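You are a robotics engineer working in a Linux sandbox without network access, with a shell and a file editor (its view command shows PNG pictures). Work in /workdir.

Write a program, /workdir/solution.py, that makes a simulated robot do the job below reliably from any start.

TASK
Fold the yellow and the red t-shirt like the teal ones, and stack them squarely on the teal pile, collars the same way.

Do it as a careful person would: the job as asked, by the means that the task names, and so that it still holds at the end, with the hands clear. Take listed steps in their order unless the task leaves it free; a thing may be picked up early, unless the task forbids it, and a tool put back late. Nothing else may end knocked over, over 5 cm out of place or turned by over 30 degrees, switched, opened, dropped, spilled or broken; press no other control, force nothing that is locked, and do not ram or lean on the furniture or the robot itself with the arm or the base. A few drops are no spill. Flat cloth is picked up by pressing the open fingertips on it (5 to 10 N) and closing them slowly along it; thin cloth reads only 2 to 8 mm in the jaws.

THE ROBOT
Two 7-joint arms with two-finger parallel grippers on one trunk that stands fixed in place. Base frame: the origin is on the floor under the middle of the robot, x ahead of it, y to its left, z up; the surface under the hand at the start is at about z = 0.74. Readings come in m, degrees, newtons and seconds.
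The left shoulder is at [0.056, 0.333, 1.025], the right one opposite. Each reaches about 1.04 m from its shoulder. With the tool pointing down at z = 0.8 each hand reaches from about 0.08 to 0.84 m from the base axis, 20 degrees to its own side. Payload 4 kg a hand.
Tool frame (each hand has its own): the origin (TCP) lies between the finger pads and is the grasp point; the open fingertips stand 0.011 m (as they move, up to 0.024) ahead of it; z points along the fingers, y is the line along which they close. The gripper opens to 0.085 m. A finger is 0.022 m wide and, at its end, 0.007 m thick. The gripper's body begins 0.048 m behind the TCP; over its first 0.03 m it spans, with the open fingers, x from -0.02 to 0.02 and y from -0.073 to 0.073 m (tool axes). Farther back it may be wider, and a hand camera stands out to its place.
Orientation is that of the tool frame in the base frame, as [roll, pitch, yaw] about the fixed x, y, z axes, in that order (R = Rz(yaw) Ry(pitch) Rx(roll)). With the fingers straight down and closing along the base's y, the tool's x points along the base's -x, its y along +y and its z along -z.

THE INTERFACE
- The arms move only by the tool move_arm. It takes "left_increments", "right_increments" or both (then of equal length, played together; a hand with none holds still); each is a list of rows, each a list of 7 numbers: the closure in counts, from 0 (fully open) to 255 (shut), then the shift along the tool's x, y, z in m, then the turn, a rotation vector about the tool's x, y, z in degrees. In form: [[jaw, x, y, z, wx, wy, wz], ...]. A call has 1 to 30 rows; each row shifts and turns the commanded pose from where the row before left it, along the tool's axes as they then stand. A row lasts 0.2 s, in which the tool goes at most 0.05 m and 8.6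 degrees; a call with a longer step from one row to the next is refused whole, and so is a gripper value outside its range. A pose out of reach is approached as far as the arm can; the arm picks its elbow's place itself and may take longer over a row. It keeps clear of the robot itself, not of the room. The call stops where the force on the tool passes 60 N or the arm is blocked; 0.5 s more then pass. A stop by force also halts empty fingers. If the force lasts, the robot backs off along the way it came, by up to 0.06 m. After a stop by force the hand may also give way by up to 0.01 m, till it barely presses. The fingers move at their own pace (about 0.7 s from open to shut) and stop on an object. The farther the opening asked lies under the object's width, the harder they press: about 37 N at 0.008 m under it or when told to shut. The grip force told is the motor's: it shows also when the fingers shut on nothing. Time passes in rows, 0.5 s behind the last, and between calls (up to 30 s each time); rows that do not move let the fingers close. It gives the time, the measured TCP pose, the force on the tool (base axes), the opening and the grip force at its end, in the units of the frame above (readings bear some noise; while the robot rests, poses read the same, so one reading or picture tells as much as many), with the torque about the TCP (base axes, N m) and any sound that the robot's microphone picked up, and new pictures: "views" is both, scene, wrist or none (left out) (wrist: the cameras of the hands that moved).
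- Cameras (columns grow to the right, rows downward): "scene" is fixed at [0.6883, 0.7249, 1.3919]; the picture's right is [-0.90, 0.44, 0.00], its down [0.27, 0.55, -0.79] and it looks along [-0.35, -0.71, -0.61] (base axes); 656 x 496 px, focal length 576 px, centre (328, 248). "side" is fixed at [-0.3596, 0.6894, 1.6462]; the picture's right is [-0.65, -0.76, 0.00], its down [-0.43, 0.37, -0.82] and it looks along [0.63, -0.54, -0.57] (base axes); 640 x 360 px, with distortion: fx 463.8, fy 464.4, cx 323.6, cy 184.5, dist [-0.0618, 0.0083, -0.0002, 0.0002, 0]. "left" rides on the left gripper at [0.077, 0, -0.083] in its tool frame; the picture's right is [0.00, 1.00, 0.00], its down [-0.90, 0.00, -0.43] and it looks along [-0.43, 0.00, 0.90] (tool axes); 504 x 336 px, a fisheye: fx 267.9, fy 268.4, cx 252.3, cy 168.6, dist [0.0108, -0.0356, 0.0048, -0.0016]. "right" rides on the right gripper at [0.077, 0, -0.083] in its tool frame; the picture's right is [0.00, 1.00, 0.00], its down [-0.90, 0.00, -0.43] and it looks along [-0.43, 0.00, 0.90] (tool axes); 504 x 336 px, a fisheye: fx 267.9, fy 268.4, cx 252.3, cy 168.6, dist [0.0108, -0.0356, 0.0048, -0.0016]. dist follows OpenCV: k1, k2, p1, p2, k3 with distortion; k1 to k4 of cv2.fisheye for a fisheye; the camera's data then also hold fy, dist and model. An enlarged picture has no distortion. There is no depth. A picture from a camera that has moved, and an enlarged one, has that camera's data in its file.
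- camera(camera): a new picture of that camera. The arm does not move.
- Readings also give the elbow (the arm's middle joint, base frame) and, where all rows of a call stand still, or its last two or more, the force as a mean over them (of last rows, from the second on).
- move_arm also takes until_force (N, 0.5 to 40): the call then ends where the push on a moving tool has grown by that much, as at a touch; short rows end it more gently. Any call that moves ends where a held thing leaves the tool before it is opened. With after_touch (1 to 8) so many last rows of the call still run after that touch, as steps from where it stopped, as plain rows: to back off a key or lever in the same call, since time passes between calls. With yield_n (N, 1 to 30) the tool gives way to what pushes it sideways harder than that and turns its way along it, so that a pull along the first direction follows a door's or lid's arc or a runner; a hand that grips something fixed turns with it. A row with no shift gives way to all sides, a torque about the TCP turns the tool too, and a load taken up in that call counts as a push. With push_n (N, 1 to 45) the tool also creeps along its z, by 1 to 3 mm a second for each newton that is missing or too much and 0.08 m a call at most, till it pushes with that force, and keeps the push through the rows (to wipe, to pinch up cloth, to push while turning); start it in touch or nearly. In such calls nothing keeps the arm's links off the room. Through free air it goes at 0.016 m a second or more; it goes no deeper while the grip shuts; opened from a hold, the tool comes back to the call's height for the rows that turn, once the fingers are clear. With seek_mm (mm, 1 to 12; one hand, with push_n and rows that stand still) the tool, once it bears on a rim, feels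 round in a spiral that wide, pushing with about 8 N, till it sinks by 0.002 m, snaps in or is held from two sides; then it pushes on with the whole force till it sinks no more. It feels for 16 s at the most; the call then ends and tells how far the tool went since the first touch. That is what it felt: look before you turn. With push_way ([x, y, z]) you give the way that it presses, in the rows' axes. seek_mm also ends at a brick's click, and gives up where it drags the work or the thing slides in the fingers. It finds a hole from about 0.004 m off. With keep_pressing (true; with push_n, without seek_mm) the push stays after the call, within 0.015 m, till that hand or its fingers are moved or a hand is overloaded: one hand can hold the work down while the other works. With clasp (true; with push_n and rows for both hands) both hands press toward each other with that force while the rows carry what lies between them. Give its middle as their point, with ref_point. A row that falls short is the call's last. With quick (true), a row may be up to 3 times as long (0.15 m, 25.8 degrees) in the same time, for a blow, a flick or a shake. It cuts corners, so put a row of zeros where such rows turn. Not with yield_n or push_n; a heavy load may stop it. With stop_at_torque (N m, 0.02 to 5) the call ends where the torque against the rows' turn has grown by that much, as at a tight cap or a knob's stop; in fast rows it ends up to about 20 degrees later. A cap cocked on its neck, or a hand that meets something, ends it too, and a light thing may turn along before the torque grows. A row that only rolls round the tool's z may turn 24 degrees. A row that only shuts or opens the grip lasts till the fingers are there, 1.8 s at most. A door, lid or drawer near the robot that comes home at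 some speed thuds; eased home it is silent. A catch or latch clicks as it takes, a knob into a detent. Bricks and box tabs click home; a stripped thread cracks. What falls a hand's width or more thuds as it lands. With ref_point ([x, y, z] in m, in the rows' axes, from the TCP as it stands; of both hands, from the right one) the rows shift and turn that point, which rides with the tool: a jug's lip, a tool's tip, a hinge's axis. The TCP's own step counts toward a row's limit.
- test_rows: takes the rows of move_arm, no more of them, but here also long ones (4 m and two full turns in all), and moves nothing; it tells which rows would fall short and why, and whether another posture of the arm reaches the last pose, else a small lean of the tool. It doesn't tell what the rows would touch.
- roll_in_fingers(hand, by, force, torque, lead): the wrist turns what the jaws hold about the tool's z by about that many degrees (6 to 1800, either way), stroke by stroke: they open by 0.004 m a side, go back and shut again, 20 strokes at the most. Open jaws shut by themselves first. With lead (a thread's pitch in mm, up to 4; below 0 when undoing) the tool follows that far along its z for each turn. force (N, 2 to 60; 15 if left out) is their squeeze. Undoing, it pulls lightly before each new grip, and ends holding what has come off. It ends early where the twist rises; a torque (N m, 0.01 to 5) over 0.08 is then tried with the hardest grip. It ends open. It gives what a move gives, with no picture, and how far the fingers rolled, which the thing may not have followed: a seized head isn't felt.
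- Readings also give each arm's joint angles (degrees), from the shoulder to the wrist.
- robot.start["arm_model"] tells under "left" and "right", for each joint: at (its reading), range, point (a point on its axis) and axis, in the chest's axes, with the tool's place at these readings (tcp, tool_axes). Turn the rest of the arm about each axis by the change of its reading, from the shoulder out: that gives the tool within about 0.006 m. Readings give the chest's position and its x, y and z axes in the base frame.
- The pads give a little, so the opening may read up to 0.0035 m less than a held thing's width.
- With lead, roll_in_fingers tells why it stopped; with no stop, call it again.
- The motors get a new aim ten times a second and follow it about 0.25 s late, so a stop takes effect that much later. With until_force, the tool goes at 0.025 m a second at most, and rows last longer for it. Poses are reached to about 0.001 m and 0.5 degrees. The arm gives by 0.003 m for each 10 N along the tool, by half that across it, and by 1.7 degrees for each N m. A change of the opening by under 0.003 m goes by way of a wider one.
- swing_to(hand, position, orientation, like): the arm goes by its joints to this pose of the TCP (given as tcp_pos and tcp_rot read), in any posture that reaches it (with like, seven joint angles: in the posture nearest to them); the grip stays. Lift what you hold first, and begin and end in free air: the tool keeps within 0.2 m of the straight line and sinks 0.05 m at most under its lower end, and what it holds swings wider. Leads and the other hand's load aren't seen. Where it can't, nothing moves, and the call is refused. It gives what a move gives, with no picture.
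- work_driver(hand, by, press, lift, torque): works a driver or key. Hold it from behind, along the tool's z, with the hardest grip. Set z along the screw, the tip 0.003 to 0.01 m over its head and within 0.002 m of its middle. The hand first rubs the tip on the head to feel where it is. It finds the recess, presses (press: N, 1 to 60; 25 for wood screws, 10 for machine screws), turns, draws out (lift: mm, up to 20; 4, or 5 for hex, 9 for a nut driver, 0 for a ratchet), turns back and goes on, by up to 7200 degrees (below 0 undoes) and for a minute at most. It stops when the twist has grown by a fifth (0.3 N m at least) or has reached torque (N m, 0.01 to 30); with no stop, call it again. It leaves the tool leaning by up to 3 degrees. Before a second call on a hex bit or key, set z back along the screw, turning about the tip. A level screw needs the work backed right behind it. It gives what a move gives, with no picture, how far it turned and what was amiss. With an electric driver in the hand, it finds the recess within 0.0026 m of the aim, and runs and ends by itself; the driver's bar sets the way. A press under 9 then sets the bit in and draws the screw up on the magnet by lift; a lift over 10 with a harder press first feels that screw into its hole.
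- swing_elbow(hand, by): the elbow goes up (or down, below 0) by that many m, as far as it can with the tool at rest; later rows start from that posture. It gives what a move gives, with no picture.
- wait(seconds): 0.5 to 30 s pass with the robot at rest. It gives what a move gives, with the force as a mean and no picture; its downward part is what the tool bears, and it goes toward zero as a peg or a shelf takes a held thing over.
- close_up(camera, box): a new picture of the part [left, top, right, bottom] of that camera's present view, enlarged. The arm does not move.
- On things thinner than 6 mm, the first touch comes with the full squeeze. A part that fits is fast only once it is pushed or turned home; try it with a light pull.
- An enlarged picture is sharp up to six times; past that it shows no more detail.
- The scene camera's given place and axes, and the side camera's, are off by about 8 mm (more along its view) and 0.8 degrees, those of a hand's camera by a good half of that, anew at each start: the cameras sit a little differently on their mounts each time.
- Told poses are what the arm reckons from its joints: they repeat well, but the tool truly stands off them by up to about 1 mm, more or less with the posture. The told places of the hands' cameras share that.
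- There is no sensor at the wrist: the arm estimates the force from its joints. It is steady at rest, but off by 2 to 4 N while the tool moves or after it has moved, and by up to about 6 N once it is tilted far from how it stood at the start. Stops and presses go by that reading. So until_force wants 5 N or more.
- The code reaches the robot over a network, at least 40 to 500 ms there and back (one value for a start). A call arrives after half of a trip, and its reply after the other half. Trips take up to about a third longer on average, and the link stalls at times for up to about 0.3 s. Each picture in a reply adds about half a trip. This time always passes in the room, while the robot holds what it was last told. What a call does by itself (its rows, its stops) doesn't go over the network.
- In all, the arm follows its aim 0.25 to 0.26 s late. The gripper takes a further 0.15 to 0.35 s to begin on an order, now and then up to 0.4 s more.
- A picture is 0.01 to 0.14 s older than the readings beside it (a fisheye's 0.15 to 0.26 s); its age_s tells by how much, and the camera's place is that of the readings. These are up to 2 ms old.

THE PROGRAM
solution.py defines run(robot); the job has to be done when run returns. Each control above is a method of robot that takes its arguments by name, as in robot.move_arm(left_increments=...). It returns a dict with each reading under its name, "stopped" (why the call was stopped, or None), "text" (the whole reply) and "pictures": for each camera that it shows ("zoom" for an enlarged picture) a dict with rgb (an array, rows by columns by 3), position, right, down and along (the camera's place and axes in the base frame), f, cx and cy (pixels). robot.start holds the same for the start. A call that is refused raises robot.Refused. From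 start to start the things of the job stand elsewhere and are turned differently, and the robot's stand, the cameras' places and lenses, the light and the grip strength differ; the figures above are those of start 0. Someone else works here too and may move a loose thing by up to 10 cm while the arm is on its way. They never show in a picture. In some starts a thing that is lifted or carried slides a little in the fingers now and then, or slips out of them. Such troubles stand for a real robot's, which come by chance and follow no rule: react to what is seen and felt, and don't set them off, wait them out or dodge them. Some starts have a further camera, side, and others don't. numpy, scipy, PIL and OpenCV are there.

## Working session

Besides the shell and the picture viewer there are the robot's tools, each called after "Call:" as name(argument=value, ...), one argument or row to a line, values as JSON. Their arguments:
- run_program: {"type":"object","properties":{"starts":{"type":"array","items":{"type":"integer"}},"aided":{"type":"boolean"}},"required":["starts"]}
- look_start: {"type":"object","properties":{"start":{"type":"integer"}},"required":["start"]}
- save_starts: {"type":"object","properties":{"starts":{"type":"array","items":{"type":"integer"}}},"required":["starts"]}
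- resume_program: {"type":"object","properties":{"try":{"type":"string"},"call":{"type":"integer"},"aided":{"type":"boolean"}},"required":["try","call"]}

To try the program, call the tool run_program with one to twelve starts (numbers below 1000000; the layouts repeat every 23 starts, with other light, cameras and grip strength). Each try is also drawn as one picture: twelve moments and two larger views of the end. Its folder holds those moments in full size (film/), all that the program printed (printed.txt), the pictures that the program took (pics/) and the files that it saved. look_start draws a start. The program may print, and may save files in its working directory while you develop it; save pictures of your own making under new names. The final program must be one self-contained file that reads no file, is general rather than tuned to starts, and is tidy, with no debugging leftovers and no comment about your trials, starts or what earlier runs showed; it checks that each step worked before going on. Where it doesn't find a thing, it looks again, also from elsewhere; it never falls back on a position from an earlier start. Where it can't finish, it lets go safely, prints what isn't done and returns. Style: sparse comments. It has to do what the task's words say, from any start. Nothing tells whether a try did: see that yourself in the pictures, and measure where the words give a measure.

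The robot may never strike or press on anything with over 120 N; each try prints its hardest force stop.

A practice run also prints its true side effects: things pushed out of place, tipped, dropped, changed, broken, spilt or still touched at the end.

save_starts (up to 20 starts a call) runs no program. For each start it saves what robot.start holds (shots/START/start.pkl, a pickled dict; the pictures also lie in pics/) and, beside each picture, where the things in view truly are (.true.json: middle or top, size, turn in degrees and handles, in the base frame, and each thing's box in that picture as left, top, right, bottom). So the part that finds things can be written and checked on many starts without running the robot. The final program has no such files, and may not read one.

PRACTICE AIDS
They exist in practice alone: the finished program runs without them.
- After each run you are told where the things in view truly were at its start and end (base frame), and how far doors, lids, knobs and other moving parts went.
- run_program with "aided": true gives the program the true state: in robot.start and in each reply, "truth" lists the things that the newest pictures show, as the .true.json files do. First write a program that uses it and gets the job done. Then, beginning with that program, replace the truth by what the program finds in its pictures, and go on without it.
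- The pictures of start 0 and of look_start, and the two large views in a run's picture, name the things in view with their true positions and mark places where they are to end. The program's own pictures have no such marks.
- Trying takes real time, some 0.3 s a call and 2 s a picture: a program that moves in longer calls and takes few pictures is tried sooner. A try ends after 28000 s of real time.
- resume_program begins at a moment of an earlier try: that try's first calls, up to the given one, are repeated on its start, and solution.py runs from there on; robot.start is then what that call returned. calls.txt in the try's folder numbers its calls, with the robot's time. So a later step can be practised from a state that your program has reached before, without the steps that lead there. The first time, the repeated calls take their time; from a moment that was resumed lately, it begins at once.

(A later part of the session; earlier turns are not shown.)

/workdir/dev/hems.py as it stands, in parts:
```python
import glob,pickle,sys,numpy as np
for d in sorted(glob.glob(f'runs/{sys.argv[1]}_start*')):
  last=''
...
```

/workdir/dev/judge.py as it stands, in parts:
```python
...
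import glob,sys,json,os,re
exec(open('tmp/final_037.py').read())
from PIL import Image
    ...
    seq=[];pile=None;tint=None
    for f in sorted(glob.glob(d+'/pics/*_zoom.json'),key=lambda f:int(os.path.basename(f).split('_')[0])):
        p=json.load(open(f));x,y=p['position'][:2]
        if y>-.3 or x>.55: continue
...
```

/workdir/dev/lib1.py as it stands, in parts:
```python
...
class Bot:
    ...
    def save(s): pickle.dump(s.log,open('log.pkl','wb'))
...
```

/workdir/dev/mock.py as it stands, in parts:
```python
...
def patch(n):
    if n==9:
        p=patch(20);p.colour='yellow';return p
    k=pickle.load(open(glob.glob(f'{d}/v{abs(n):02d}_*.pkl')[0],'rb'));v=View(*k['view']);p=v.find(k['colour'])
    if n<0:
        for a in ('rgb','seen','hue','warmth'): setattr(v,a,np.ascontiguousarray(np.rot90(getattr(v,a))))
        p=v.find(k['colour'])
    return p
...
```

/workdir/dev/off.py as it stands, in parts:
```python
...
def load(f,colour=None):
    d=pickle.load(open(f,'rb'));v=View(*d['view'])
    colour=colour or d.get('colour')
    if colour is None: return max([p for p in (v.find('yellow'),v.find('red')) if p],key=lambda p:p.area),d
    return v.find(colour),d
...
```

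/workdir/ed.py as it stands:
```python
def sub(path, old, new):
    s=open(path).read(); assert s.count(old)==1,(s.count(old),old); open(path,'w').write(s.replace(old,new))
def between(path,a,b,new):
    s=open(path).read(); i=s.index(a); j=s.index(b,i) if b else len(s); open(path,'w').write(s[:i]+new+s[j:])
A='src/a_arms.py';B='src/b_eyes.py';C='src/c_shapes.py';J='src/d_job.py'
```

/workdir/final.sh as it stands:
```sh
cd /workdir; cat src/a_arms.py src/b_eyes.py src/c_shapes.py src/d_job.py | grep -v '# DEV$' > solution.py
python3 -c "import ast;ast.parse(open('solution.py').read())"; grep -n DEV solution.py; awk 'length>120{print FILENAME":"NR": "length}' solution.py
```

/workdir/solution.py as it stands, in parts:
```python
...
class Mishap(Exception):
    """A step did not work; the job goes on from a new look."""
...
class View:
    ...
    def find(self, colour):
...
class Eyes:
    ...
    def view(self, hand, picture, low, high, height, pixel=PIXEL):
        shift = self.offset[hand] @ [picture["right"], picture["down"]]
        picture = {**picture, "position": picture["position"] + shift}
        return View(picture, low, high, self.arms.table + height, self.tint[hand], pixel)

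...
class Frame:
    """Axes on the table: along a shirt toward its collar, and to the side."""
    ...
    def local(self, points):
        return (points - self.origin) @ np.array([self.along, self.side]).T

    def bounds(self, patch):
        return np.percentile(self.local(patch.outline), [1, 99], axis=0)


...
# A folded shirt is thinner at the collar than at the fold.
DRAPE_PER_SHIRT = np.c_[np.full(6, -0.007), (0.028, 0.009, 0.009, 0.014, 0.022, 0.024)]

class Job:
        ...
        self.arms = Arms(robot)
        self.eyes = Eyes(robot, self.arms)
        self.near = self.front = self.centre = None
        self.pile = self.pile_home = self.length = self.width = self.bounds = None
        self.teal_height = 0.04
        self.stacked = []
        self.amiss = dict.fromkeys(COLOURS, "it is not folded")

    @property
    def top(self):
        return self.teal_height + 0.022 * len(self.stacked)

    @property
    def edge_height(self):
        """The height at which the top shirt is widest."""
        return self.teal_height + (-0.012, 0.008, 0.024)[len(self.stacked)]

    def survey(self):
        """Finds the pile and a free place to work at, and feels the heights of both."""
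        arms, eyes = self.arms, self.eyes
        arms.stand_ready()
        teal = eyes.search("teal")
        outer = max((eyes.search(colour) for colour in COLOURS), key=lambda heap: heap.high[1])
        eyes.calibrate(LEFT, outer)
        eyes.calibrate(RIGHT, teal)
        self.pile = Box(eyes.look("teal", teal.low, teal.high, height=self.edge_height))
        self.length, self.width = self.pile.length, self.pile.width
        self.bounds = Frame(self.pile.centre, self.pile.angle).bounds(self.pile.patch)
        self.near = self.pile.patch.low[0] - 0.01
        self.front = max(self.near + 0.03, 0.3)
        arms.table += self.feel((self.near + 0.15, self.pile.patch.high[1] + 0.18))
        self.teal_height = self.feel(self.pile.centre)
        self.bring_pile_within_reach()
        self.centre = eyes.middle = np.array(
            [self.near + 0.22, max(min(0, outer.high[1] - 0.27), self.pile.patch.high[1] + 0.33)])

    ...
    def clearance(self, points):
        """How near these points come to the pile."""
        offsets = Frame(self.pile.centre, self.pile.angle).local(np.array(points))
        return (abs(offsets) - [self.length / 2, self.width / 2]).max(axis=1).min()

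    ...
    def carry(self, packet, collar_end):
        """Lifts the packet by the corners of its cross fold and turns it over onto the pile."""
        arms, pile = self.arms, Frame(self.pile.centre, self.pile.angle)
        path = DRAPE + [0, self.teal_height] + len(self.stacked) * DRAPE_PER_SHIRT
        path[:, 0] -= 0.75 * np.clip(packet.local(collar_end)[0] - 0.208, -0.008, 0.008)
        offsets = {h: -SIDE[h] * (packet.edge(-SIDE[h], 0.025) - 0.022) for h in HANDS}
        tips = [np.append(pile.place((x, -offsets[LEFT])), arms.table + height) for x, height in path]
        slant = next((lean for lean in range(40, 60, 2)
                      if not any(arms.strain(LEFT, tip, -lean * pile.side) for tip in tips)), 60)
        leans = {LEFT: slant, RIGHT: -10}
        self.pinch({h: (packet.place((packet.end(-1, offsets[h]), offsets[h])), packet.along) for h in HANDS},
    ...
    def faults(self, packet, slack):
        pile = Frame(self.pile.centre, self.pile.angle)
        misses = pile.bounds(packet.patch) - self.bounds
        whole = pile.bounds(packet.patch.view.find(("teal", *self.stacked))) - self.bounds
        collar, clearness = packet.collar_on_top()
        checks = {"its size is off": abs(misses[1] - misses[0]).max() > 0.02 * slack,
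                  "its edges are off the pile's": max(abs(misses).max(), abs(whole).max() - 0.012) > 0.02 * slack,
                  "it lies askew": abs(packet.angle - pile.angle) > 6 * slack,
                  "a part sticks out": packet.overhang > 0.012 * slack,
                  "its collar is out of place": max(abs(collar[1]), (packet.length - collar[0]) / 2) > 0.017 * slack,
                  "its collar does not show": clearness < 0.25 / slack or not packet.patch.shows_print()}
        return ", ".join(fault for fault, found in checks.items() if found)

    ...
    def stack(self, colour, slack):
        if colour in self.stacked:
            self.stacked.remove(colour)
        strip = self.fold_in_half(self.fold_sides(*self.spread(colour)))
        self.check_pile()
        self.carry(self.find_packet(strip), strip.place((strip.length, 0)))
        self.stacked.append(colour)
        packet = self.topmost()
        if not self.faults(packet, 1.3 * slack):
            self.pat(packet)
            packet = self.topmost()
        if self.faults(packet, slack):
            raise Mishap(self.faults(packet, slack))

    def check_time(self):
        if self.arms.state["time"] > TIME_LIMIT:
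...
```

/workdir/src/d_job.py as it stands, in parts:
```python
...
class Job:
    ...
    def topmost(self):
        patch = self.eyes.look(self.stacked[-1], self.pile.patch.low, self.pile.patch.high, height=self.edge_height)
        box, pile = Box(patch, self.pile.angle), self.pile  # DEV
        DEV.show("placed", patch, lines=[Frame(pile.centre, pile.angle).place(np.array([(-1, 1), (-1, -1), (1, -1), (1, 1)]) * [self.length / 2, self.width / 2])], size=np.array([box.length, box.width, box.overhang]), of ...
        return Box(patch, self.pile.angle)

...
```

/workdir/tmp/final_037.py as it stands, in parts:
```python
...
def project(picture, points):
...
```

Call:
run_program(
  starts=[117,119,122,123,124,128,130,131,134,135,136,137],
  aided=false,
)

```text
start 117: the program ran to its end; ended at 1450 s after 484 calls; force stops 0; side effects: none; picture: runs/039_start117/film.png
truly, at the start (base frame, m): yellow t-shirt middle [0.634, 0.244, 0.766], its own corners (two of the hem, then the upper outer ends) [[0.653, 0.242, 0.741], [0.605, 0.288, 0.741], [0.574, 0.317, 0.745], [0.717, 0.19, 0.741]], the middle of its top edge [0.603, 0.354, 0.741], 24% lying open; red t-shirt middle [0.797, -0.461, 0.766], its own corners (two of the hem, then the upper outer ends) [[0.816, -0.467, 0.741], [0.778, -0.412, 0.741], [0.754, -0.377, 0.745], [0.868, -0.53, 0.741]], the middle of its top edge [0.79, -0.347, 0.741], 24% lying open; folded teal t-shirt middle [0.485, -0.484, 0.771], turned -89.0 degrees; folded teal t-shirt middle [0.495, -0.48, 0.75], turned -91.0 degrees
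truly, at the end (base frame, m): yellow t-shirt middle [0.474, -0.484, 0.792], its own corners (two of the hem, then the upper outer ends) [[0.578, -0.427, 0.787], [0.555, -0.519, 0.783], [0.521, -0.525, 0.794], [0.516, -0.516, 0.798]], the middle of its top edge [0.593, -0.477, 0.783], 28% lying open; red t-shirt middle [0.475, -0.485, 0.814], its own corners (two of the hem, then the upper outer ends) [[0.584, -0.44, 0.797], [0.575, -0.515, 0.794], [0.517, -0.55, 0.814], [0.52, -0.544, 0.821]], the middle of its top edge [0.578, -0.48, 0.794], 25% lying open
The yellow t-shirt has to be folded anew: its size is off, its edges are off the pile's, it lies askew.

start 119: the program ran to its end; ended at 1723 s after 588 calls; force stops 0; side effects: none; picture: runs/039_start119/film.png
truly, at the start (base frame, m): yellow t-shirt middle [0.491, 0.296, 0.766], its own corners (two of the hem, then the upper outer ends) [[0.507, 0.288, 0.741], [0.48, 0.349, 0.741], [0.462, 0.387, 0.745], [0.549, 0.216, 0.741]], the middle of its top edge [0.502, 0.411, 0.741], 24% lying open; red t-shirt middle [0.731, -0.364, 0.766], its own corners (two of the hem, then the upper outer ends) [[0.749, -0.369, 0.741], [0.712, -0.314, 0.741], [0.687, -0.279, 0.745], [0.802, -0.432, 0.741]], the middle of its top edge [0.723, -0.249, 0.741], 24% lying open; folded teal t-shirt middle [0.435, -0.385, 0.771], turned -89.0 degrees; folded teal t-shirt middle [0.445, -0.381, 0.75], turned -91.0 degrees
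truly, at the end (base frame, m): yellow t-shirt middle [0.437, -0.382, 0.792], its own corners (two of the hem, then the upper outer ends) [[0.532, -0.347, 0.787], [0.522, -0.423, 0.788], [0.467, -0.331, 0.801], [0.511, -0.346, 0.789]], the middle of its top edge [0.552, -0.404, 0.78], 27% lying open; red t-shirt middle [0.423, -0.386, 0.815], its own corners (two of the hem, then the upper outer ends) [[0.525, -0.381, 0.803], [0.526, -0.425, 0.805], [0.444, -0.351, 0.825], [0.479, -0.343, 0.814]], the middle of its top edge [0.53, -0.397, 0.806], 25% lying open
The red t-shirt has to be folded anew: its collar is out of place.
Gripping the red t-shirt anew: the cloth is not in the fingers.

start 122: the program ran to its end; ended at 877 s after 309 calls; force stops 0; side effects: none; picture: runs/039_start122/film.png
truly, at the start (base frame, m): yellow t-shirt middle [0.394, 0.291, 0.766], its own corners (two of the hem, then the upper outer ends) [[0.413, 0.287, 0.741], [0.371, 0.339, 0.741], [0.344, 0.372, 0.745], [0.47, 0.228, 0.741]], the middle of its top edge [0.378, 0.405, 0.741], 24% lying open; red t-shirt middle [0.64, -0.368, 0.766], its own corners (two of the hem, then the upper outer ends) [[0.658, -0.362, 0.741], [0.595, -0.34, 0.741], [0.555, -0.327, 0.745], [0.738, -0.381, 0.741]], the middle of its top edge [0.565, -0.281, 0.741], 24% lying open
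truly, at the end (base frame, m): yellow t-shirt middle [0.333, -0.378, 0.792], its own corners (two of the hem, then the upper outer ends) [[0.445, -0.341, 0.787], [0.439, -0.415, 0.786], [0.367, -0.326, 0.795], [0.382, -0.354, 0.79]], the middle of its top edge [0.445, -0.381, 0.788], 26% lying open; red t-shirt middle [0.325, -0.378, 0.814], its own corners (two of the hem, then the upper outer ends) [[0.433, -0.356, 0.802], [0.43, -0.431, 0.803], [0.35, -0.332, 0.826], [0.354, -0.322, 0.818]], the middle of its top edge [0.435, -0.39, 0.797], 25% lying open

start 123: the program ran to its end; ended at 1034 s after 349 calls; force stops 0; side effects: none; picture: runs/039_start123/film.png
truly, at the start (base frame, m): yellow t-shirt middle [0.464, 0.407, 0.766], its own corners (two of the hem, then the upper outer ends) [[0.483, 0.406, 0.741], [0.432, 0.449, 0.741], [0.399, 0.475, 0.745], [0.551, 0.36, 0.741]], the middle of its top edge [0.424, 0.514, 0.741], 24% lying open; red t-shirt middle [0.694, -0.265, 0.766], its own corners (two of the hem, then the upper outer ends) [[0.713, -0.262, 0.741], [0.656, -0.227, 0.741], [0.619, -0.206, 0.745], [0.787, -0.298, 0.741]], the middle of its top edge [0.64, -0.163, 0.741], 24% lying open; folded teal t-shirt middle [0.385, -0.335, 0.771], turned -89.0 degrees; folded teal t-shirt middle [0.395, -0.33, 0.75], turned -91.0 degrees
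truly, at the end (base frame, m): yellow t-shirt middle [0.372, -0.332, 0.793], its own corners (two of the hem, then the upper outer ends) [[0.476, -0.312, 0.783], [0.466, -0.388, 0.784], [0.41, -0.359, 0.79], [0.424, -0.381, 0.797]], the middle of its top edge [0.485, -0.321, 0.783], 25% lying open; red t-shirt middle [0.366, -0.336, 0.815], its own corners (two of the hem, then the upper outer ends) [[0.478, -0.304, 0.794], [0.469, -0.359, 0.808], [0.393, -0.405, 0.812], [0.375, -0.383, 0.823]], the middle of its top edge [0.471, -0.317, 0.803], 25% lying open

start 124: the program ran to its end; ended at 955 s after 334 calls; force stops 0; side effects: none; picture: runs/039_start124/film.png
truly, at the start (base frame, m): yellow t-shirt middle [0.602, 0.275, 0.766], its own corners (two of the hem, then the upper outer ends) [[0.62, 0.268, 0.741], [0.586, 0.326, 0.741], [0.565, 0.362, 0.745], [0.667, 0.201, 0.741]], the middle of its top edge [0.603, 0.39, 0.741], 24% lying open; red t-shirt middle [0.727, -0.317, 0.766], its own corners (two of the hem, then the upper outer ends) [[0.746, -0.317, 0.741], [0.695, -0.274, 0.741], [0.662, -0.247, 0.745], [0.814, -0.364, 0.741]], the middle of its top edge [0.688, -0.208, 0.741], 24% lying open; folded teal t-shirt middle [0.435, -0.385, 0.771], turned -89.0 degrees; folded teal t-shirt middle [0.445, -0.381, 0.75], turned -91.0 degrees
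truly, at the end (base frame, m): yellow t-shirt middle [0.438, -0.379, 0.792], its own corners (two of the hem, then the upper outer ends) [[0.531, -0.369, 0.797], [0.538, -0.43, 0.792], [0.471, -0.321, 0.8], [0.491, -0.325, 0.793]], the middle of its top edge [0.548, -0.386, 0.783], 25% lying open; red t-shirt middle [0.425, -0.38, 0.814], its own corners (two of the hem, then the upper outer ends) [[0.537, -0.332, 0.803], [0.518, -0.41, 0.818], [0.465, -0.325, 0.821], [0.426, -0.34, 0.822]], the middle of its top edge [0.54, -0.39, 0.806], 26% lying open

start 128: the program ran to its end; ended at 1131 s after 368 calls; force stops 0; side effects: none; picture: runs/039_start128/film.png
truly, at the start (base frame, m): yellow t-shirt middle [0.515, 0.29, 0.766], its own corners (two of the hem, then the upper outer ends) [[0.534, 0.29, 0.741], [0.483, 0.333, 0.741], [0.45, 0.36, 0.745], [0.602, 0.243, 0.741]], the middle of its top edge [0.477, 0.399, 0.741], 24% lying open; red t-shirt middle [0.628, -0.32, 0.766], its own corners (two of the hem, then the upper outer ends) [[0.647, -0.322, 0.741], [0.599, -0.276, 0.741], [0.568, -0.247, 0.745], [0.712, -0.373, 0.741]], the middle of its top edge [0.597, -0.21, 0.741], 24% lying open; folded teal t-shirt middle [0.335, -0.385, 0.771], turned -89.0 degrees; folded teal t-shirt middle [0.345, -0.381, 0.75], turned -91.0 degrees
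truly, at the end (base frame, m): yellow t-shirt middle [0.324, -0.383, 0.793], its own corners (two of the hem, then the upper outer ends) [[0.419, -0.348, 0.784], [0.427, -0.418, 0.787], [0.352, -0.432, 0.79], [0.375, -0.441, 0.795]], the middle of its top edge [0.444, -0.388, 0.783], 25% lying open; red t-shirt middle [0.324, -0.378, 0.815], its own corners (two of the hem, then the upper outer ends) [[0.423, -0.317, 0.804], [0.423, -0.418, 0.8], [0.358, -0.322, 0.824], [0.352, -0.32, 0.815]], the middle of its top edge [0.428, -0.382, 0.794], 26% lying open

start 130: the program ran to its end; ended at 1524 s after 530 calls; force stops 0; side effects: none; picture: runs/039_start130/film.png
truly, at the start (base frame, m): yellow t-shirt middle [0.492, -0.038, 0.766], its own corners (two of the hem, then the upper outer ends) [[0.509, -0.047, 0.741], [0.485, 0.015, 0.741], [0.469, 0.054, 0.745], [0.545, -0.121, 0.741]], the middle of its top edge [0.511, 0.076, 0.741], 24% lying open; red t-shirt middle [0.71, -0.702, 0.766], its own corners (two of the hem, then the upper outer ends) [[0.727, -0.694, 0.741], [0.662, -0.68, 0.741], [0.62, -0.671, 0.745], [0.809, -0.703, 0.741]], the middle of its top edge [0.625, -0.625, 0.741], 24% lying open; folded teal t-shirt middle [0.385, -0.735, 0.771], turned -89.0 degrees; folded teal t-shirt middle [0.395, -0.73, 0.75], turned -91.0 degrees
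truly, at the end (base frame, m): yellow t-shirt middle [0.382, -0.74, 0.793], its own corners (two of the hem, then the upper outer ends) [[0.47, -0.701, 0.784], [0.474, -0.795, 0.783], [0.392, -0.771, 0.796], [0.446, -0.805, 0.801]], the middle of its top edge [0.501, -0.746, 0.783], 26% lying open; red t-shirt middle [0.378, -0.739, 0.817], its own corners (two of the hem, then the upper outer ends) [[0.452, -0.704, 0.807], [0.468, -0.803, 0.814], [0.425, -0.805, 0.816], [0.426, -0.795, 0.828]], the middle of its top edge [0.482, -0.73, 0.791], 25% lying open
Gripping the red t-shirt anew: the cloth is not in the fingers.
Gripping the red t-shirt anew: the cloth is not in the fingers.
Gripping the red t-shirt anew: the cloth is not in the fingers.

start 131: the program ran to its end; ended at 1148 s after 391 calls; force stops 0; side effects: none; picture: runs/039_start131/film.png
truly, at the start (base frame, m): yellow t-shirt middle [0.506, 0.323, 0.766], its own corners (two of the hem, then the upper outer ends) [[0.525, 0.32, 0.741], [0.48, 0.369, 0.741], [0.451, 0.4, 0.745], [0.586, 0.265, 0.741]], the middle of its top edge [0.482, 0.435, 0.741], 24% lying open; red t-shirt middle [0.696, -0.452, 0.766], its own corners (two of the hem, then the upper outer ends) [[0.715, -0.452, 0.741], [0.662, -0.411, 0.741], [0.628, -0.385, 0.745], [0.784, -0.497, 0.741]], the middle of its top edge [0.653, -0.345, 0.741], 24% lying open; folded teal t-shirt middle [0.385, -0.435, 0.771], turned -89.0 degrees; folded teal t-shirt middle [0.395, -0.431, 0.75], turned -91.0 degrees
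truly, at the end (base frame, m): yellow t-shirt middle [0.386, -0.431, 0.793], its own corners (two of the hem, then the upper outer ends) [[0.474, -0.388, 0.784], [0.464, -0.459, 0.783], [0.445, -0.382, 0.798], [0.427, -0.399, 0.793]], the middle of its top edge [0.505, -0.439, 0.775], 27% lying open; red t-shirt middle [0.375, -0.432, 0.815], its own corners (two of the hem, then the upper outer ends) [[0.484, -0.361, 0.8], [0.477, -0.455, 0.808], [0.424, -0.377, 0.821], [0.405, -0.38, 0.816]], the middle of its top edge [0.483, -0.438, 0.799], 27% lying open
Gripping the red t-shirt anew: the cloth is not in the fingers.

start 134: the program ran to its end; ended at 877 s after 324 calls; force stops 0; side effects: none; picture: runs/039_start134/film.png
truly, at the start (base frame, m): yellow t-shirt middle [0.625, 0.384, 0.766], its own corners (two of the hem, then the upper outer ends) [[0.641, 0.373, 0.741], [0.622, 0.437, 0.741], [0.609, 0.477, 0.745], [0.672, 0.297, 0.741]], the middle of its top edge [0.652, 0.496, 0.741], 24% lying open; red t-shirt middle [0.815, -0.297, 0.766], its own corners (two of the hem, then the upper outer ends) [[0.832, -0.289, 0.741], [0.767, -0.273, 0.741], [0.726, -0.264, 0.745], [0.913, -0.3, 0.741]], the middle of its top edge [0.731, -0.217, 0.741], 24% lying open; folded teal t-shirt middle [0.485, -0.335, 0.771], turned -89.0 degrees; folded teal t-shirt middle [0.495, -0.331, 0.75], turned -91.0 degrees
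truly, at the end (base frame, m): yellow t-shirt middle [0.475, -0.327, 0.792], its own corners (two of the hem, then the upper outer ends) [[0.572, -0.283, 0.788], [0.571, -0.354, 0.784], [0.518, -0.28, 0.798], [0.51, -0.27, 0.792]], the middle of its top edge [0.594, -0.339, 0.783], 27% lying open; red t-shirt middle [0.473, -0.324, 0.814], its own corners (two of the hem, then the upper outer ends) [[0.582, -0.308, 0.794], [0.582, -0.349, 0.789], [0.489, -0.272, 0.826], [0.512, -0.271, 0.817]], the middle of its top edge [0.576, -0.316, 0.802], 25% lying open

start 135: the program ran to its end; ended at 993 s after 347 calls; force stops 0; side effects: none; picture: runs/039_start135/film.png
truly, at the start (base frame, m): yellow t-shirt middle [0.564, 0.045, 0.766], its own corners (two of the hem, then the upper outer ends) [[0.579, 0.033, 0.741], [0.562, 0.098, 0.741], [0.551, 0.139, 0.745], [0.607, -0.044, 0.741]], the middle of its top edge [0.595, 0.155, 0.741], 24% lying open; red t-shirt middle [0.675, -0.637, 0.766], its own corners (two of the hem, then the upper outer ends) [[0.693, -0.633, 0.741], [0.634, -0.602, 0.741], [0.597, -0.583, 0.745], [0.77, -0.664, 0.741]], the middle of its top edge [0.614, -0.539, 0.741], 24% lying open; folded teal t-shirt middle [0.385, -0.635, 0.771], turned -89.0 degrees; folded teal t-shirt middle [0.395, -0.63, 0.75], turned -91.0 degrees
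truly, at the end (base frame, m): yellow t-shirt middle [0.382, -0.637, 0.792], its own corners (two of the hem, then the upper outer ends) [[0.48, -0.577, 0.785], [0.467, -0.705, 0.785], [0.416, -0.681, 0.791], [0.443, -0.689, 0.796]], the middle of its top edge [0.5, -0.64, 0.781], 27% lying open; red t-shirt middle [0.377, -0.629, 0.812], its own corners (two of the hem, then the upper outer ends) [[0.475, -0.608, 0.808], [0.476, -0.671, 0.798], [0.414, -0.573, 0.82], [0.428, -0.576, 0.81]], the middle of its top edge [0.489, -0.64, 0.79], 26% lying open

start 136: the program ran to its end; ended at 1216 s after 386 calls; force stops 0; side effects: none; picture: runs/039_start136/film.png
truly, at the start (base frame, m): yellow t-shirt middle [0.492, 0.322, 0.766], its own corners (two of the hem, then the upper outer ends) [[0.507, 0.31, 0.741], [0.492, 0.375, 0.741], [0.482, 0.416, 0.745], [0.533, 0.232, 0.741]], the middle of its top edge [0.526, 0.432, 0.741], 24% lying open; red t-shirt middle [0.641, -0.371, 0.766], its own corners (two of the hem, then the upper outer ends) [[0.659, -0.364, 0.741], [0.595, -0.344, 0.741], [0.554, -0.332, 0.745], [0.74, -0.38, 0.741]], the middle of its top edge [0.563, -0.286, 0.741], 24% lying open; folded teal t-shirt middle [0.335, -0.385, 0.771], turned -89.0 degrees; folded teal t-shirt middle [0.345, -0.381, 0.75], turned -91.0 degrees
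truly, at the end (base frame, m): yellow t-shirt middle [0.333, -0.389, 0.794], its own corners (two of the hem, then the upper outer ends) [[0.432, -0.36, 0.785], [0.394, -0.433, 0.783], [0.342, -0.394, 0.79], [0.393, -0.448, 0.796]], the middle of its top edge [0.454, -0.381, 0.781], 26% lying open; red t-shirt middle [0.326, -0.377, 0.815], its own corners (two of the hem, then the upper outer ends) [[0.408, -0.329, 0.8], [0.43, -0.397, 0.795], [0.363, -0.328, 0.824], [0.357, -0.314, 0.819]], the middle of its top edge [0.436, -0.389, 0.792], 26% lying open
The yellow t-shirt has to be folded anew: the sides are folded askew.

start 137: the program ran to its end; ended at 923 s after 305 calls; force stops 0; side effects: none; picture: runs/039_start137/film.png
truly, at the start (base frame, m): yellow t-shirt middle [0.429, 0.251, 0.766], its own corners (two of the hem, then the upper outer ends) [[0.443, 0.237, 0.741], [0.434, 0.304, 0.741], [0.428, 0.345, 0.745], [0.461, 0.157, 0.741]], the middle of its top edge [0.474, 0.357, 0.741], 24% lying open; red t-shirt middle [0.727, -0.398, 0.766], its own corners (two of the hem, then the upper outer ends) [[0.744, -0.389, 0.741], [0.678, -0.376, 0.741], [0.637, -0.369, 0.745], [0.826, -0.397, 0.741]], the middle of its top edge [0.64, -0.322, 0.741], 24% lying open; folded teal t-shirt middle [0.385, -0.435, 0.771], turned -89.0 degrees; folded teal t-shirt middle [0.395, -0.43, 0.75], turned -91.0 degrees
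truly, at the end (base frame, m): yellow t-shirt middle [0.372, -0.429, 0.792], its own corners (two of the hem, then the upper outer ends) [[0.486, -0.414, 0.789], [0.485, -0.457, 0.786], [0.407, -0.371, 0.795], [0.401, -0.384, 0.79]], the middle of its top edge [0.477, -0.425, 0.791], 25% lying open; red t-shirt middle [0.372, -0.424, 0.813], its own corners (two of the hem, then the upper outer ends) [[0.489, -0.367, 0.807], [0.492, -0.453, 0.787], [0.403, -0.359, 0.815], [0.396, -0.379, 0.813]], the middle of its top edge [0.474, -0.419, 0.8], 25% lying open
```

```bash
cd /workdir; python3 dev/judge.py 039
```

```text
117 502 yellow size-teal [10, 11] edges [-3, -1, 7, 10] whole [-3, -1, 7, 10] over [5] turn 2.0 collar [-12, -4] 0.76
117 541 red size-teal [0, 6] edges [-5, 0, -5, 6] whole [-5, 0, 3, 6] over [11] turn -0.7 collar [-4, 4] 0.55
119 612 yellow size-teal [11, 8] edges [4, -12, 15, -5] whole [3, -12, 15, -3] over [6] turn -6.8 collar [10, -14] 0.68
119 650 red size-teal [-3, 4] edges [-2, -9, -5, -5] whole [-2, -9, 10, -5] over [4] turn -3.7 collar [-8, 0] 0.77
122 318 yellow size-teal [7, 0] edges [5, 1, 12, 1] whole [5, 1, 12, 1] over [5] turn -1.9 collar [-18, 2] 0.74
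122 357 red size-teal [5, 0] edges [-2, 0, 3, 0] whole [-2, 0, 7, 0] over [7] turn -1.1 collar [-16, -8] 0.68
123 362 yellow size-teal [0, 1] edges [-3, 6, -3, 7] whole [-3, 3, -3, 7] over [9] turn 0.1 collar [-10, 10] 0.61
123 402 red size-teal [-3, -1] edges [-6, 4, -9, 2] whole [-6, 4, -5, 4] over [5] turn 1.2 collar [-12, 12] 0.69
124 345 yellow size-teal [-1, -1] edges [11, -2, 10, -3] whole [2, -2, 10, -3] over [5] turn -2.9 collar [2, -4] 0.71
124 385 red size-teal [11, 7] edges [-4, -5, 6, 3] whole [-4, -4, 6, 3] over [9] turn -2.8 collar [-18, -6] 0.79
128 382 yellow size-teal [13, -9] edges [-3, 6, 10, -3] whole [-3, 3, 10, -3] over [6] turn -1.5 collar [-6, -12] 0.77
128 421 red size-teal [0, 1] edges [-3, 2, -3, 4] whole [-3, 2, 7, 4] over [4] turn 2.6 collar [0, -10] 0.59
130 535 yellow size-teal [15, 4] edges [-3, -2, 12, 2] whole [-3, -2, 12, 2] over [10] turn 0.2 collar [-10, -12] 0.64
130 589 red size-teal [3, 5] edges [-7, -3, -4, 2] whole [-7, -3, 6, 2] over [8] turn 3.3 collar [12, 8] 0.42
131 407 yellow size-teal [9, 4] edges [7, -6, 16, -1] whole [3, -6, 16, -1] over [7] turn -2.8 collar [-10, 2] 0.65
131 443 red size-teal [1, 18] edges [-2, -6, -1, 11] whole [-2, -6, 11, 11] over [9] turn 1.7 collar [-6, -10] 0.65
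134 334 yellow size-teal [12, -3] edges [-3, 6, 9, 3] whole [-3, 6, 9, 3] over [5] turn 0.4 collar [-16, -10] 0.76
134 373 red size-teal [-3, 2] edges [-4, 8, -8, 10] whole [-4, 8, 5, 10] over [4] turn 2.7 collar [-8, 6] 0.70
135 343 yellow size-teal [8, 5] edges [3, 2, 11, 7] whole [3, 2, 11, 7] over [4] turn -1.0 collar [2, -4] 0.58
135 399 red size-teal [2, 3] edges [-2, -2, -1, 0] whole [-2, -2, 3, 2] over [6] turn 1.2 collar [-6, -2] 0.59
136 401 yellow size-teal [14, 3] edges [3, -4, 17, -1] whole [3, -4, 17, -1] over [7] turn 0.6 collar [-16, 6] 0.45
136 441 red size-teal [0, 8] edges [-2, -4, -1, 4] whole [-2, -4, 13, 4] over [5] turn -0.1 collar [-8, -12] 0.66
137 314 yellow size-teal [4, -2] edges [-5, 2, 0, 0] whole [-5, 2, 0, 0] over [7] turn 0.2 collar [-16, 8] 0.83
137 353 red size-teal [1, 0] edges [-3, 10, -2, 10] whole [-3, 5, -2, 10] over [7] turn 4.8 collar [-22, 0] 0.61
```

View /workdir/tmp/m.png

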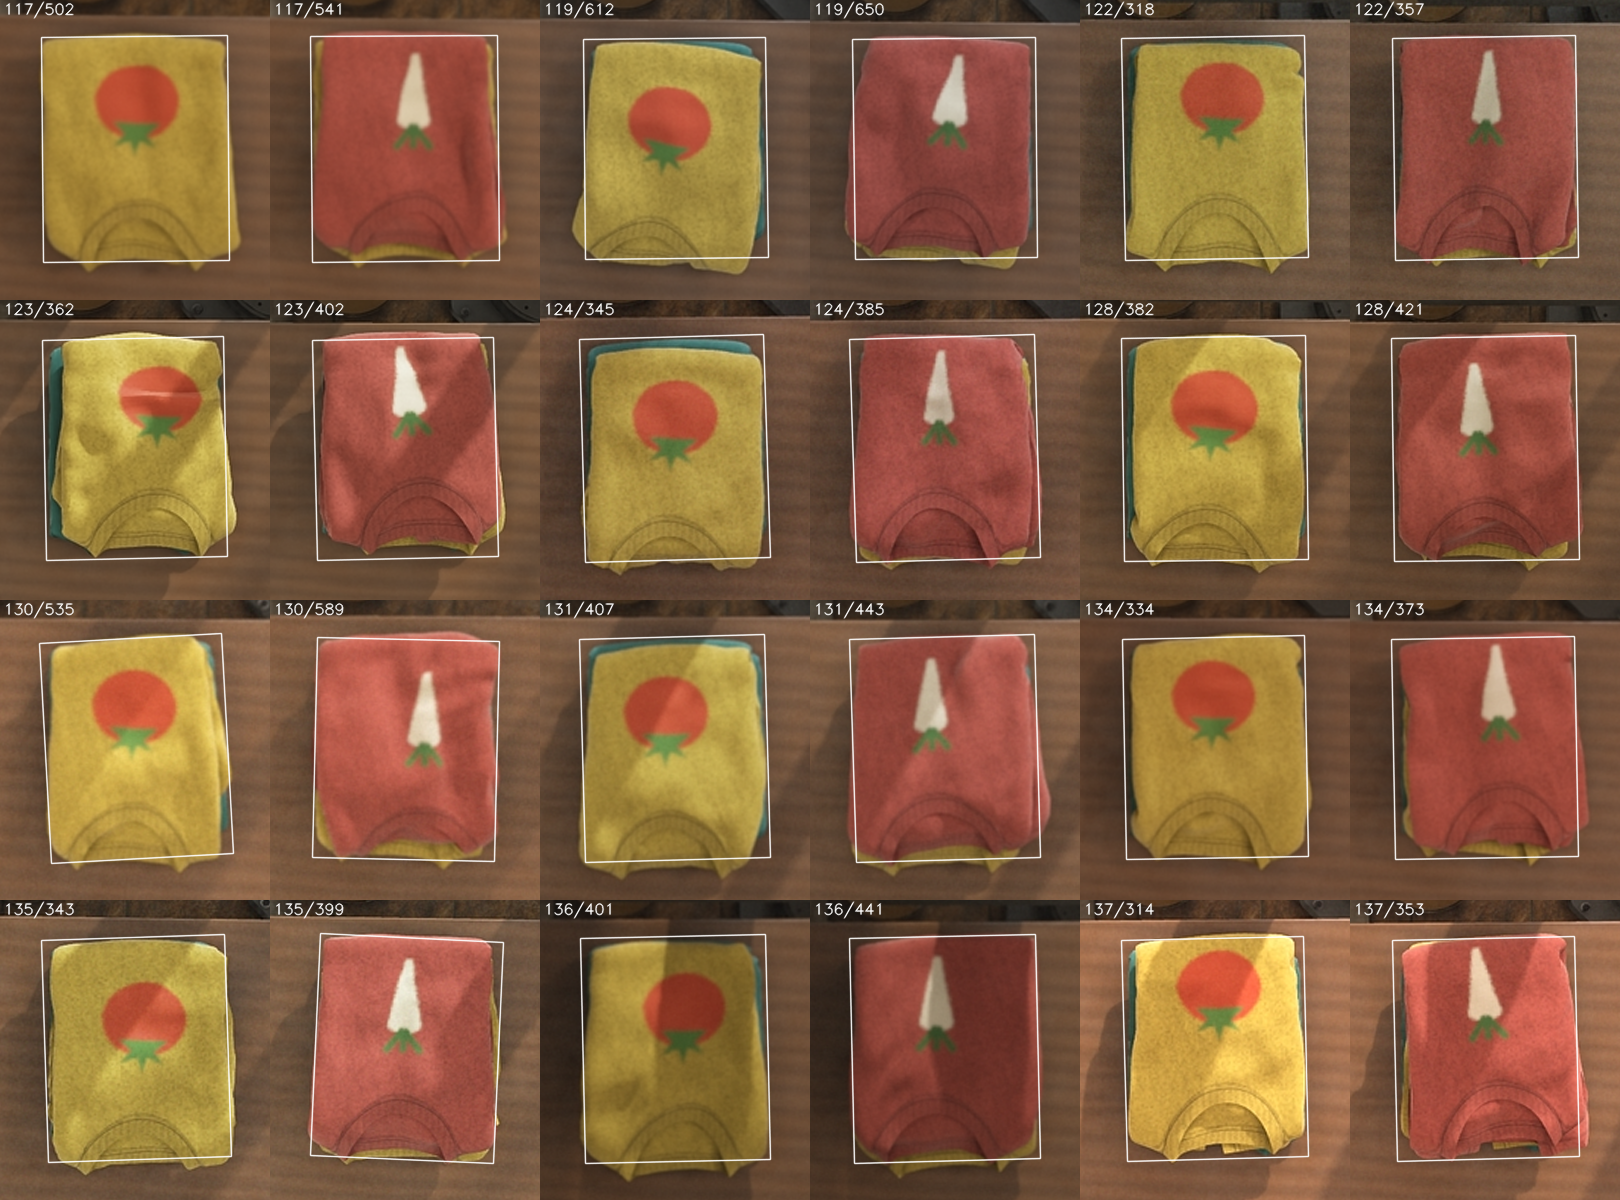

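```bash
cd /workdir; python3 dev/judge.py 039 119 117 | cut -c1-150; cat > dev/ends.py <<'E'
import glob,sys,json
exec(open('tmp/final_037.py').read())
from PIL import Image
T=[]
for d in sorted(glob.glob(f'runs/{sys.argv[1]}_start*')):
    s=int(d.split('start')[1]);p=json.load(open(d+'/pics/000_scene.json'))
    z=json.load(open(sorted(glob.glob(d+'/pics/*_zoom.json'),key=lambda f:int(f.split('/')[-1].split('_')[0]))[-1]))
    P=np.array([z['position'][0]+.04,z['position'][1],.785]);c,r=project(p,P);k=.17*p['f']/np.linalg.norm(P-p['position'])
    im=np.array(Image.open(sorted(glob.glob(d+'/film/*'))[-1]).convert('RGB').crop([int(a) for a in (c-k,r-k,c+k,r+k)]).resize((260,260),Image.LANCZOS))
    cv2.putText(im,str(s),(3,14),0,.5,(255,255,255),1,cv2.LINE_AA);T.append(im)
while len(T)%6:T.append(T[0]*0)
Image.fromarray(np.vstack([np.hstack(T[i:i+6]) for i in range(0,len(T),6)])).save('tmp/m.png')
E
python3 dev/ends.py 039
```

```text
117 222 yellow size-teal [9, 20] edges [6, -20, 16, 0] whole [4, -20, 16, 0] over [8] turn -5.6 collar [-8, -16] 0.63
117 244 yellow size-teal [11, 22] edges [4, -21, 16, 1] whole [4, -21, 16, 1] over [8] turn -6.4 collar [-10, -16] 0.67
117 255 yellow size-teal [11, 22] edges [5, -20, 16, 2] whole [5, -20, 16, 2] over [8] turn -6.4 collar [-10, -16] 0.70
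117 380 yellow size-teal [5, 15] edges [1, -3, 6, 11] whole [1, -3, 6, 11] over [6] turn 2.3 collar [-8, -6] 0.78
117 401 yellow size-teal [10, 11] edges [-2, -2, 8, 10] whole [-2, -2, 8, 10] over [5] turn 2.1 collar [-12, -4] 0.78
117 500 yellow size-teal [10, 11] edges [-3, -1, 7, 10] whole [-3, -1, 7, 10] over [5] turn 2.1 collar [-12, -4] 0.78
117 502 yellow size-teal [10, 11] edges [-3, -1, 7, 10] whole [-3, -1, 7, 10] over [5] turn 2.0 collar [-12, -4] 0.76
117 519 red size-teal [2, 6] edges [-2, 1, 0, 6] whole [-2, 1, 2, 6] over [10] turn -0.9 collar [-6, 4] 0.55
117 541 red size-teal [0, 6] edges [-5, 0, -5, 6] whole [-5, 0, 3, 6] over [11] turn -0.7 collar [-4, 4] 0.55
119 194 yellow size-teal [9, 4] edges [7, -8, 16, -5] whole [2, -8, 16, -3] over [5] turn -5.2 collar [12, -14] 0.51
119 217 yellow size-teal [11, 7] edges [5, -11, 16, -4] whole [4, -11, 16, -4] over [5] turn -5.7 collar [10, -16] 0.64
119 332 yellow size-teal [11, 7] edges [5, -11, 16, -4] whole [3, -11, 16, -4] over [5] turn -5.7 collar [10, -16] 0.63
119 334 yellow size-teal [11, 7] edges [5, -11, 16, -4] whole [4, -11, 16, -3] over [5] turn -5.7 collar [10, -16] 0.63
119 351 red size-teal [-6, 16] edges [15, -13, 9, 3] whole [5, -13, 9, 3] over [9] turn -3.9 collar [4, -18] 0.57
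119 374 red size-teal [-2, 14] edges [11, -12, 10, 2] whole [5, -12, 10, 2] over [7] turn -4.0 collar [-2, -18] 0.68
119 386 red size-teal [-2, 13] edges [11, -12, 10, 1] whole [5, -12, 10, 1] over [7] turn -4.1 collar [-4, -16] 0.65
119 610 yellow size-teal [11, 8] edges [3, -12, 15, -4] whole [3, -12, 15, -3] over [6] turn -6.9 collar [10, -12] 0.64
119 612 yellow size-teal [11, 8] edges [4, -12, 15, -5] whole [3, -12, 15, -3] over [6] turn -6.8 collar [10, -14] 0.68
119 628 red size-teal [-7, 5] edges [4, -10, -2, -5] whole [4, -10, 10, -5] over [5] turn -3.6 collar [-2, 0] 0.66
119 650 red size-teal [-3, 4] edges [-2, -9, -5, -5] whole [-2, -9, 10, -5] over [4] turn -3.7 collar [-8, 0] 0.77
```

View /workdir/tmp/m.png

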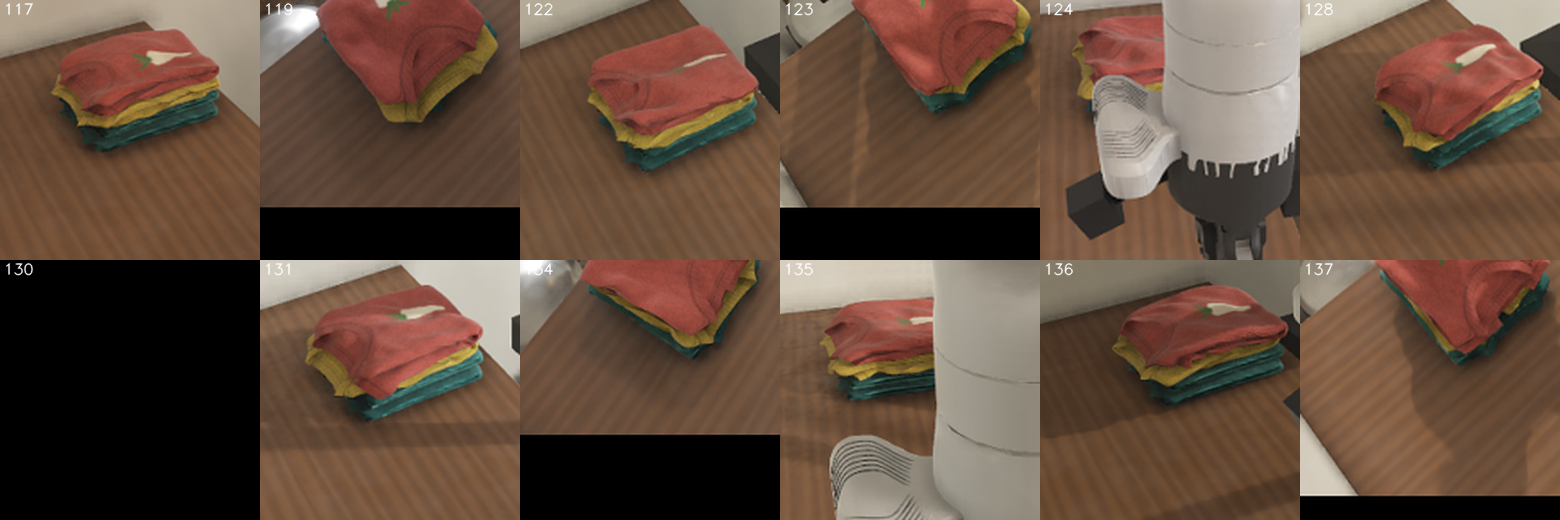

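```bash
cd /workdir && python3 - <<'E'
from ed import *
sub(J,'np.full(6, -0.007)','np.full(6, -0.003)')
sub(J,'self.bounds = Frame(self.pile.centre, self.pile.angle).bounds(self.pile.patch)','self.bounds = [self.pile_frame.bounds(self.pile.patch)]')
sub(J,'''    @property
    def edge_height(self):''','''    @property
    def pile_frame(self):
        return Frame(self.pile.centre, self.pile.angle)

    @property
    def edge_height(self):''')
sub(J,'offsets = Frame(self.pile.centre, self.pile.angle).local(','offsets = self.pile_frame.local(')
sub(J,'arms, pile = self.arms, Frame(self.pile.centre, self.pile.angle)','arms, pile = self.arms, self.pile_frame')
sub(J,'''        pile = Frame(self.pile.centre, self.pile.angle)
        misses = pile.bounds(packet.patch) - self.bounds
        whole = pile.bounds(packet.patch.view.find(("teal", *self.stacked))) - self.bounds
''','''        """Compares the topmost shirt with each one under it."""
        pile = self.pile_frame
        misses = pile.bounds(packet.patch) - self.bounds[:len(self.stacked)]
        whole = pile.bounds(packet.patch.view.find(("teal", *self.stacked))) - self.bounds[0]
''')
sub(J,'abs(misses[1] - misses[0]).max()','abs(np.diff(misses, axis=1)).max()')
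sub(J,'> 6 * slack','> 5.2 * slack')
sub(J,'''            raise Mishap(self.faults(packet, slack))
''','''            raise Mishap(self.faults(packet, slack))
        self.bounds[len(self.stacked):] = [self.pile_frame.bounds(packet.patch)]
''')
sub(J,'.bounds(patch) - self.bounds).ravel()','.bounds(patch) - self.bounds[0]).ravel()')
E
sh final.sh; timeout 100 python3 dev/mock.py; diff tmp/final_039.py solution.py | grep -c '^[<>]'; cp solution.py tmp/final_040.py
```

```text
calls 130
24
```

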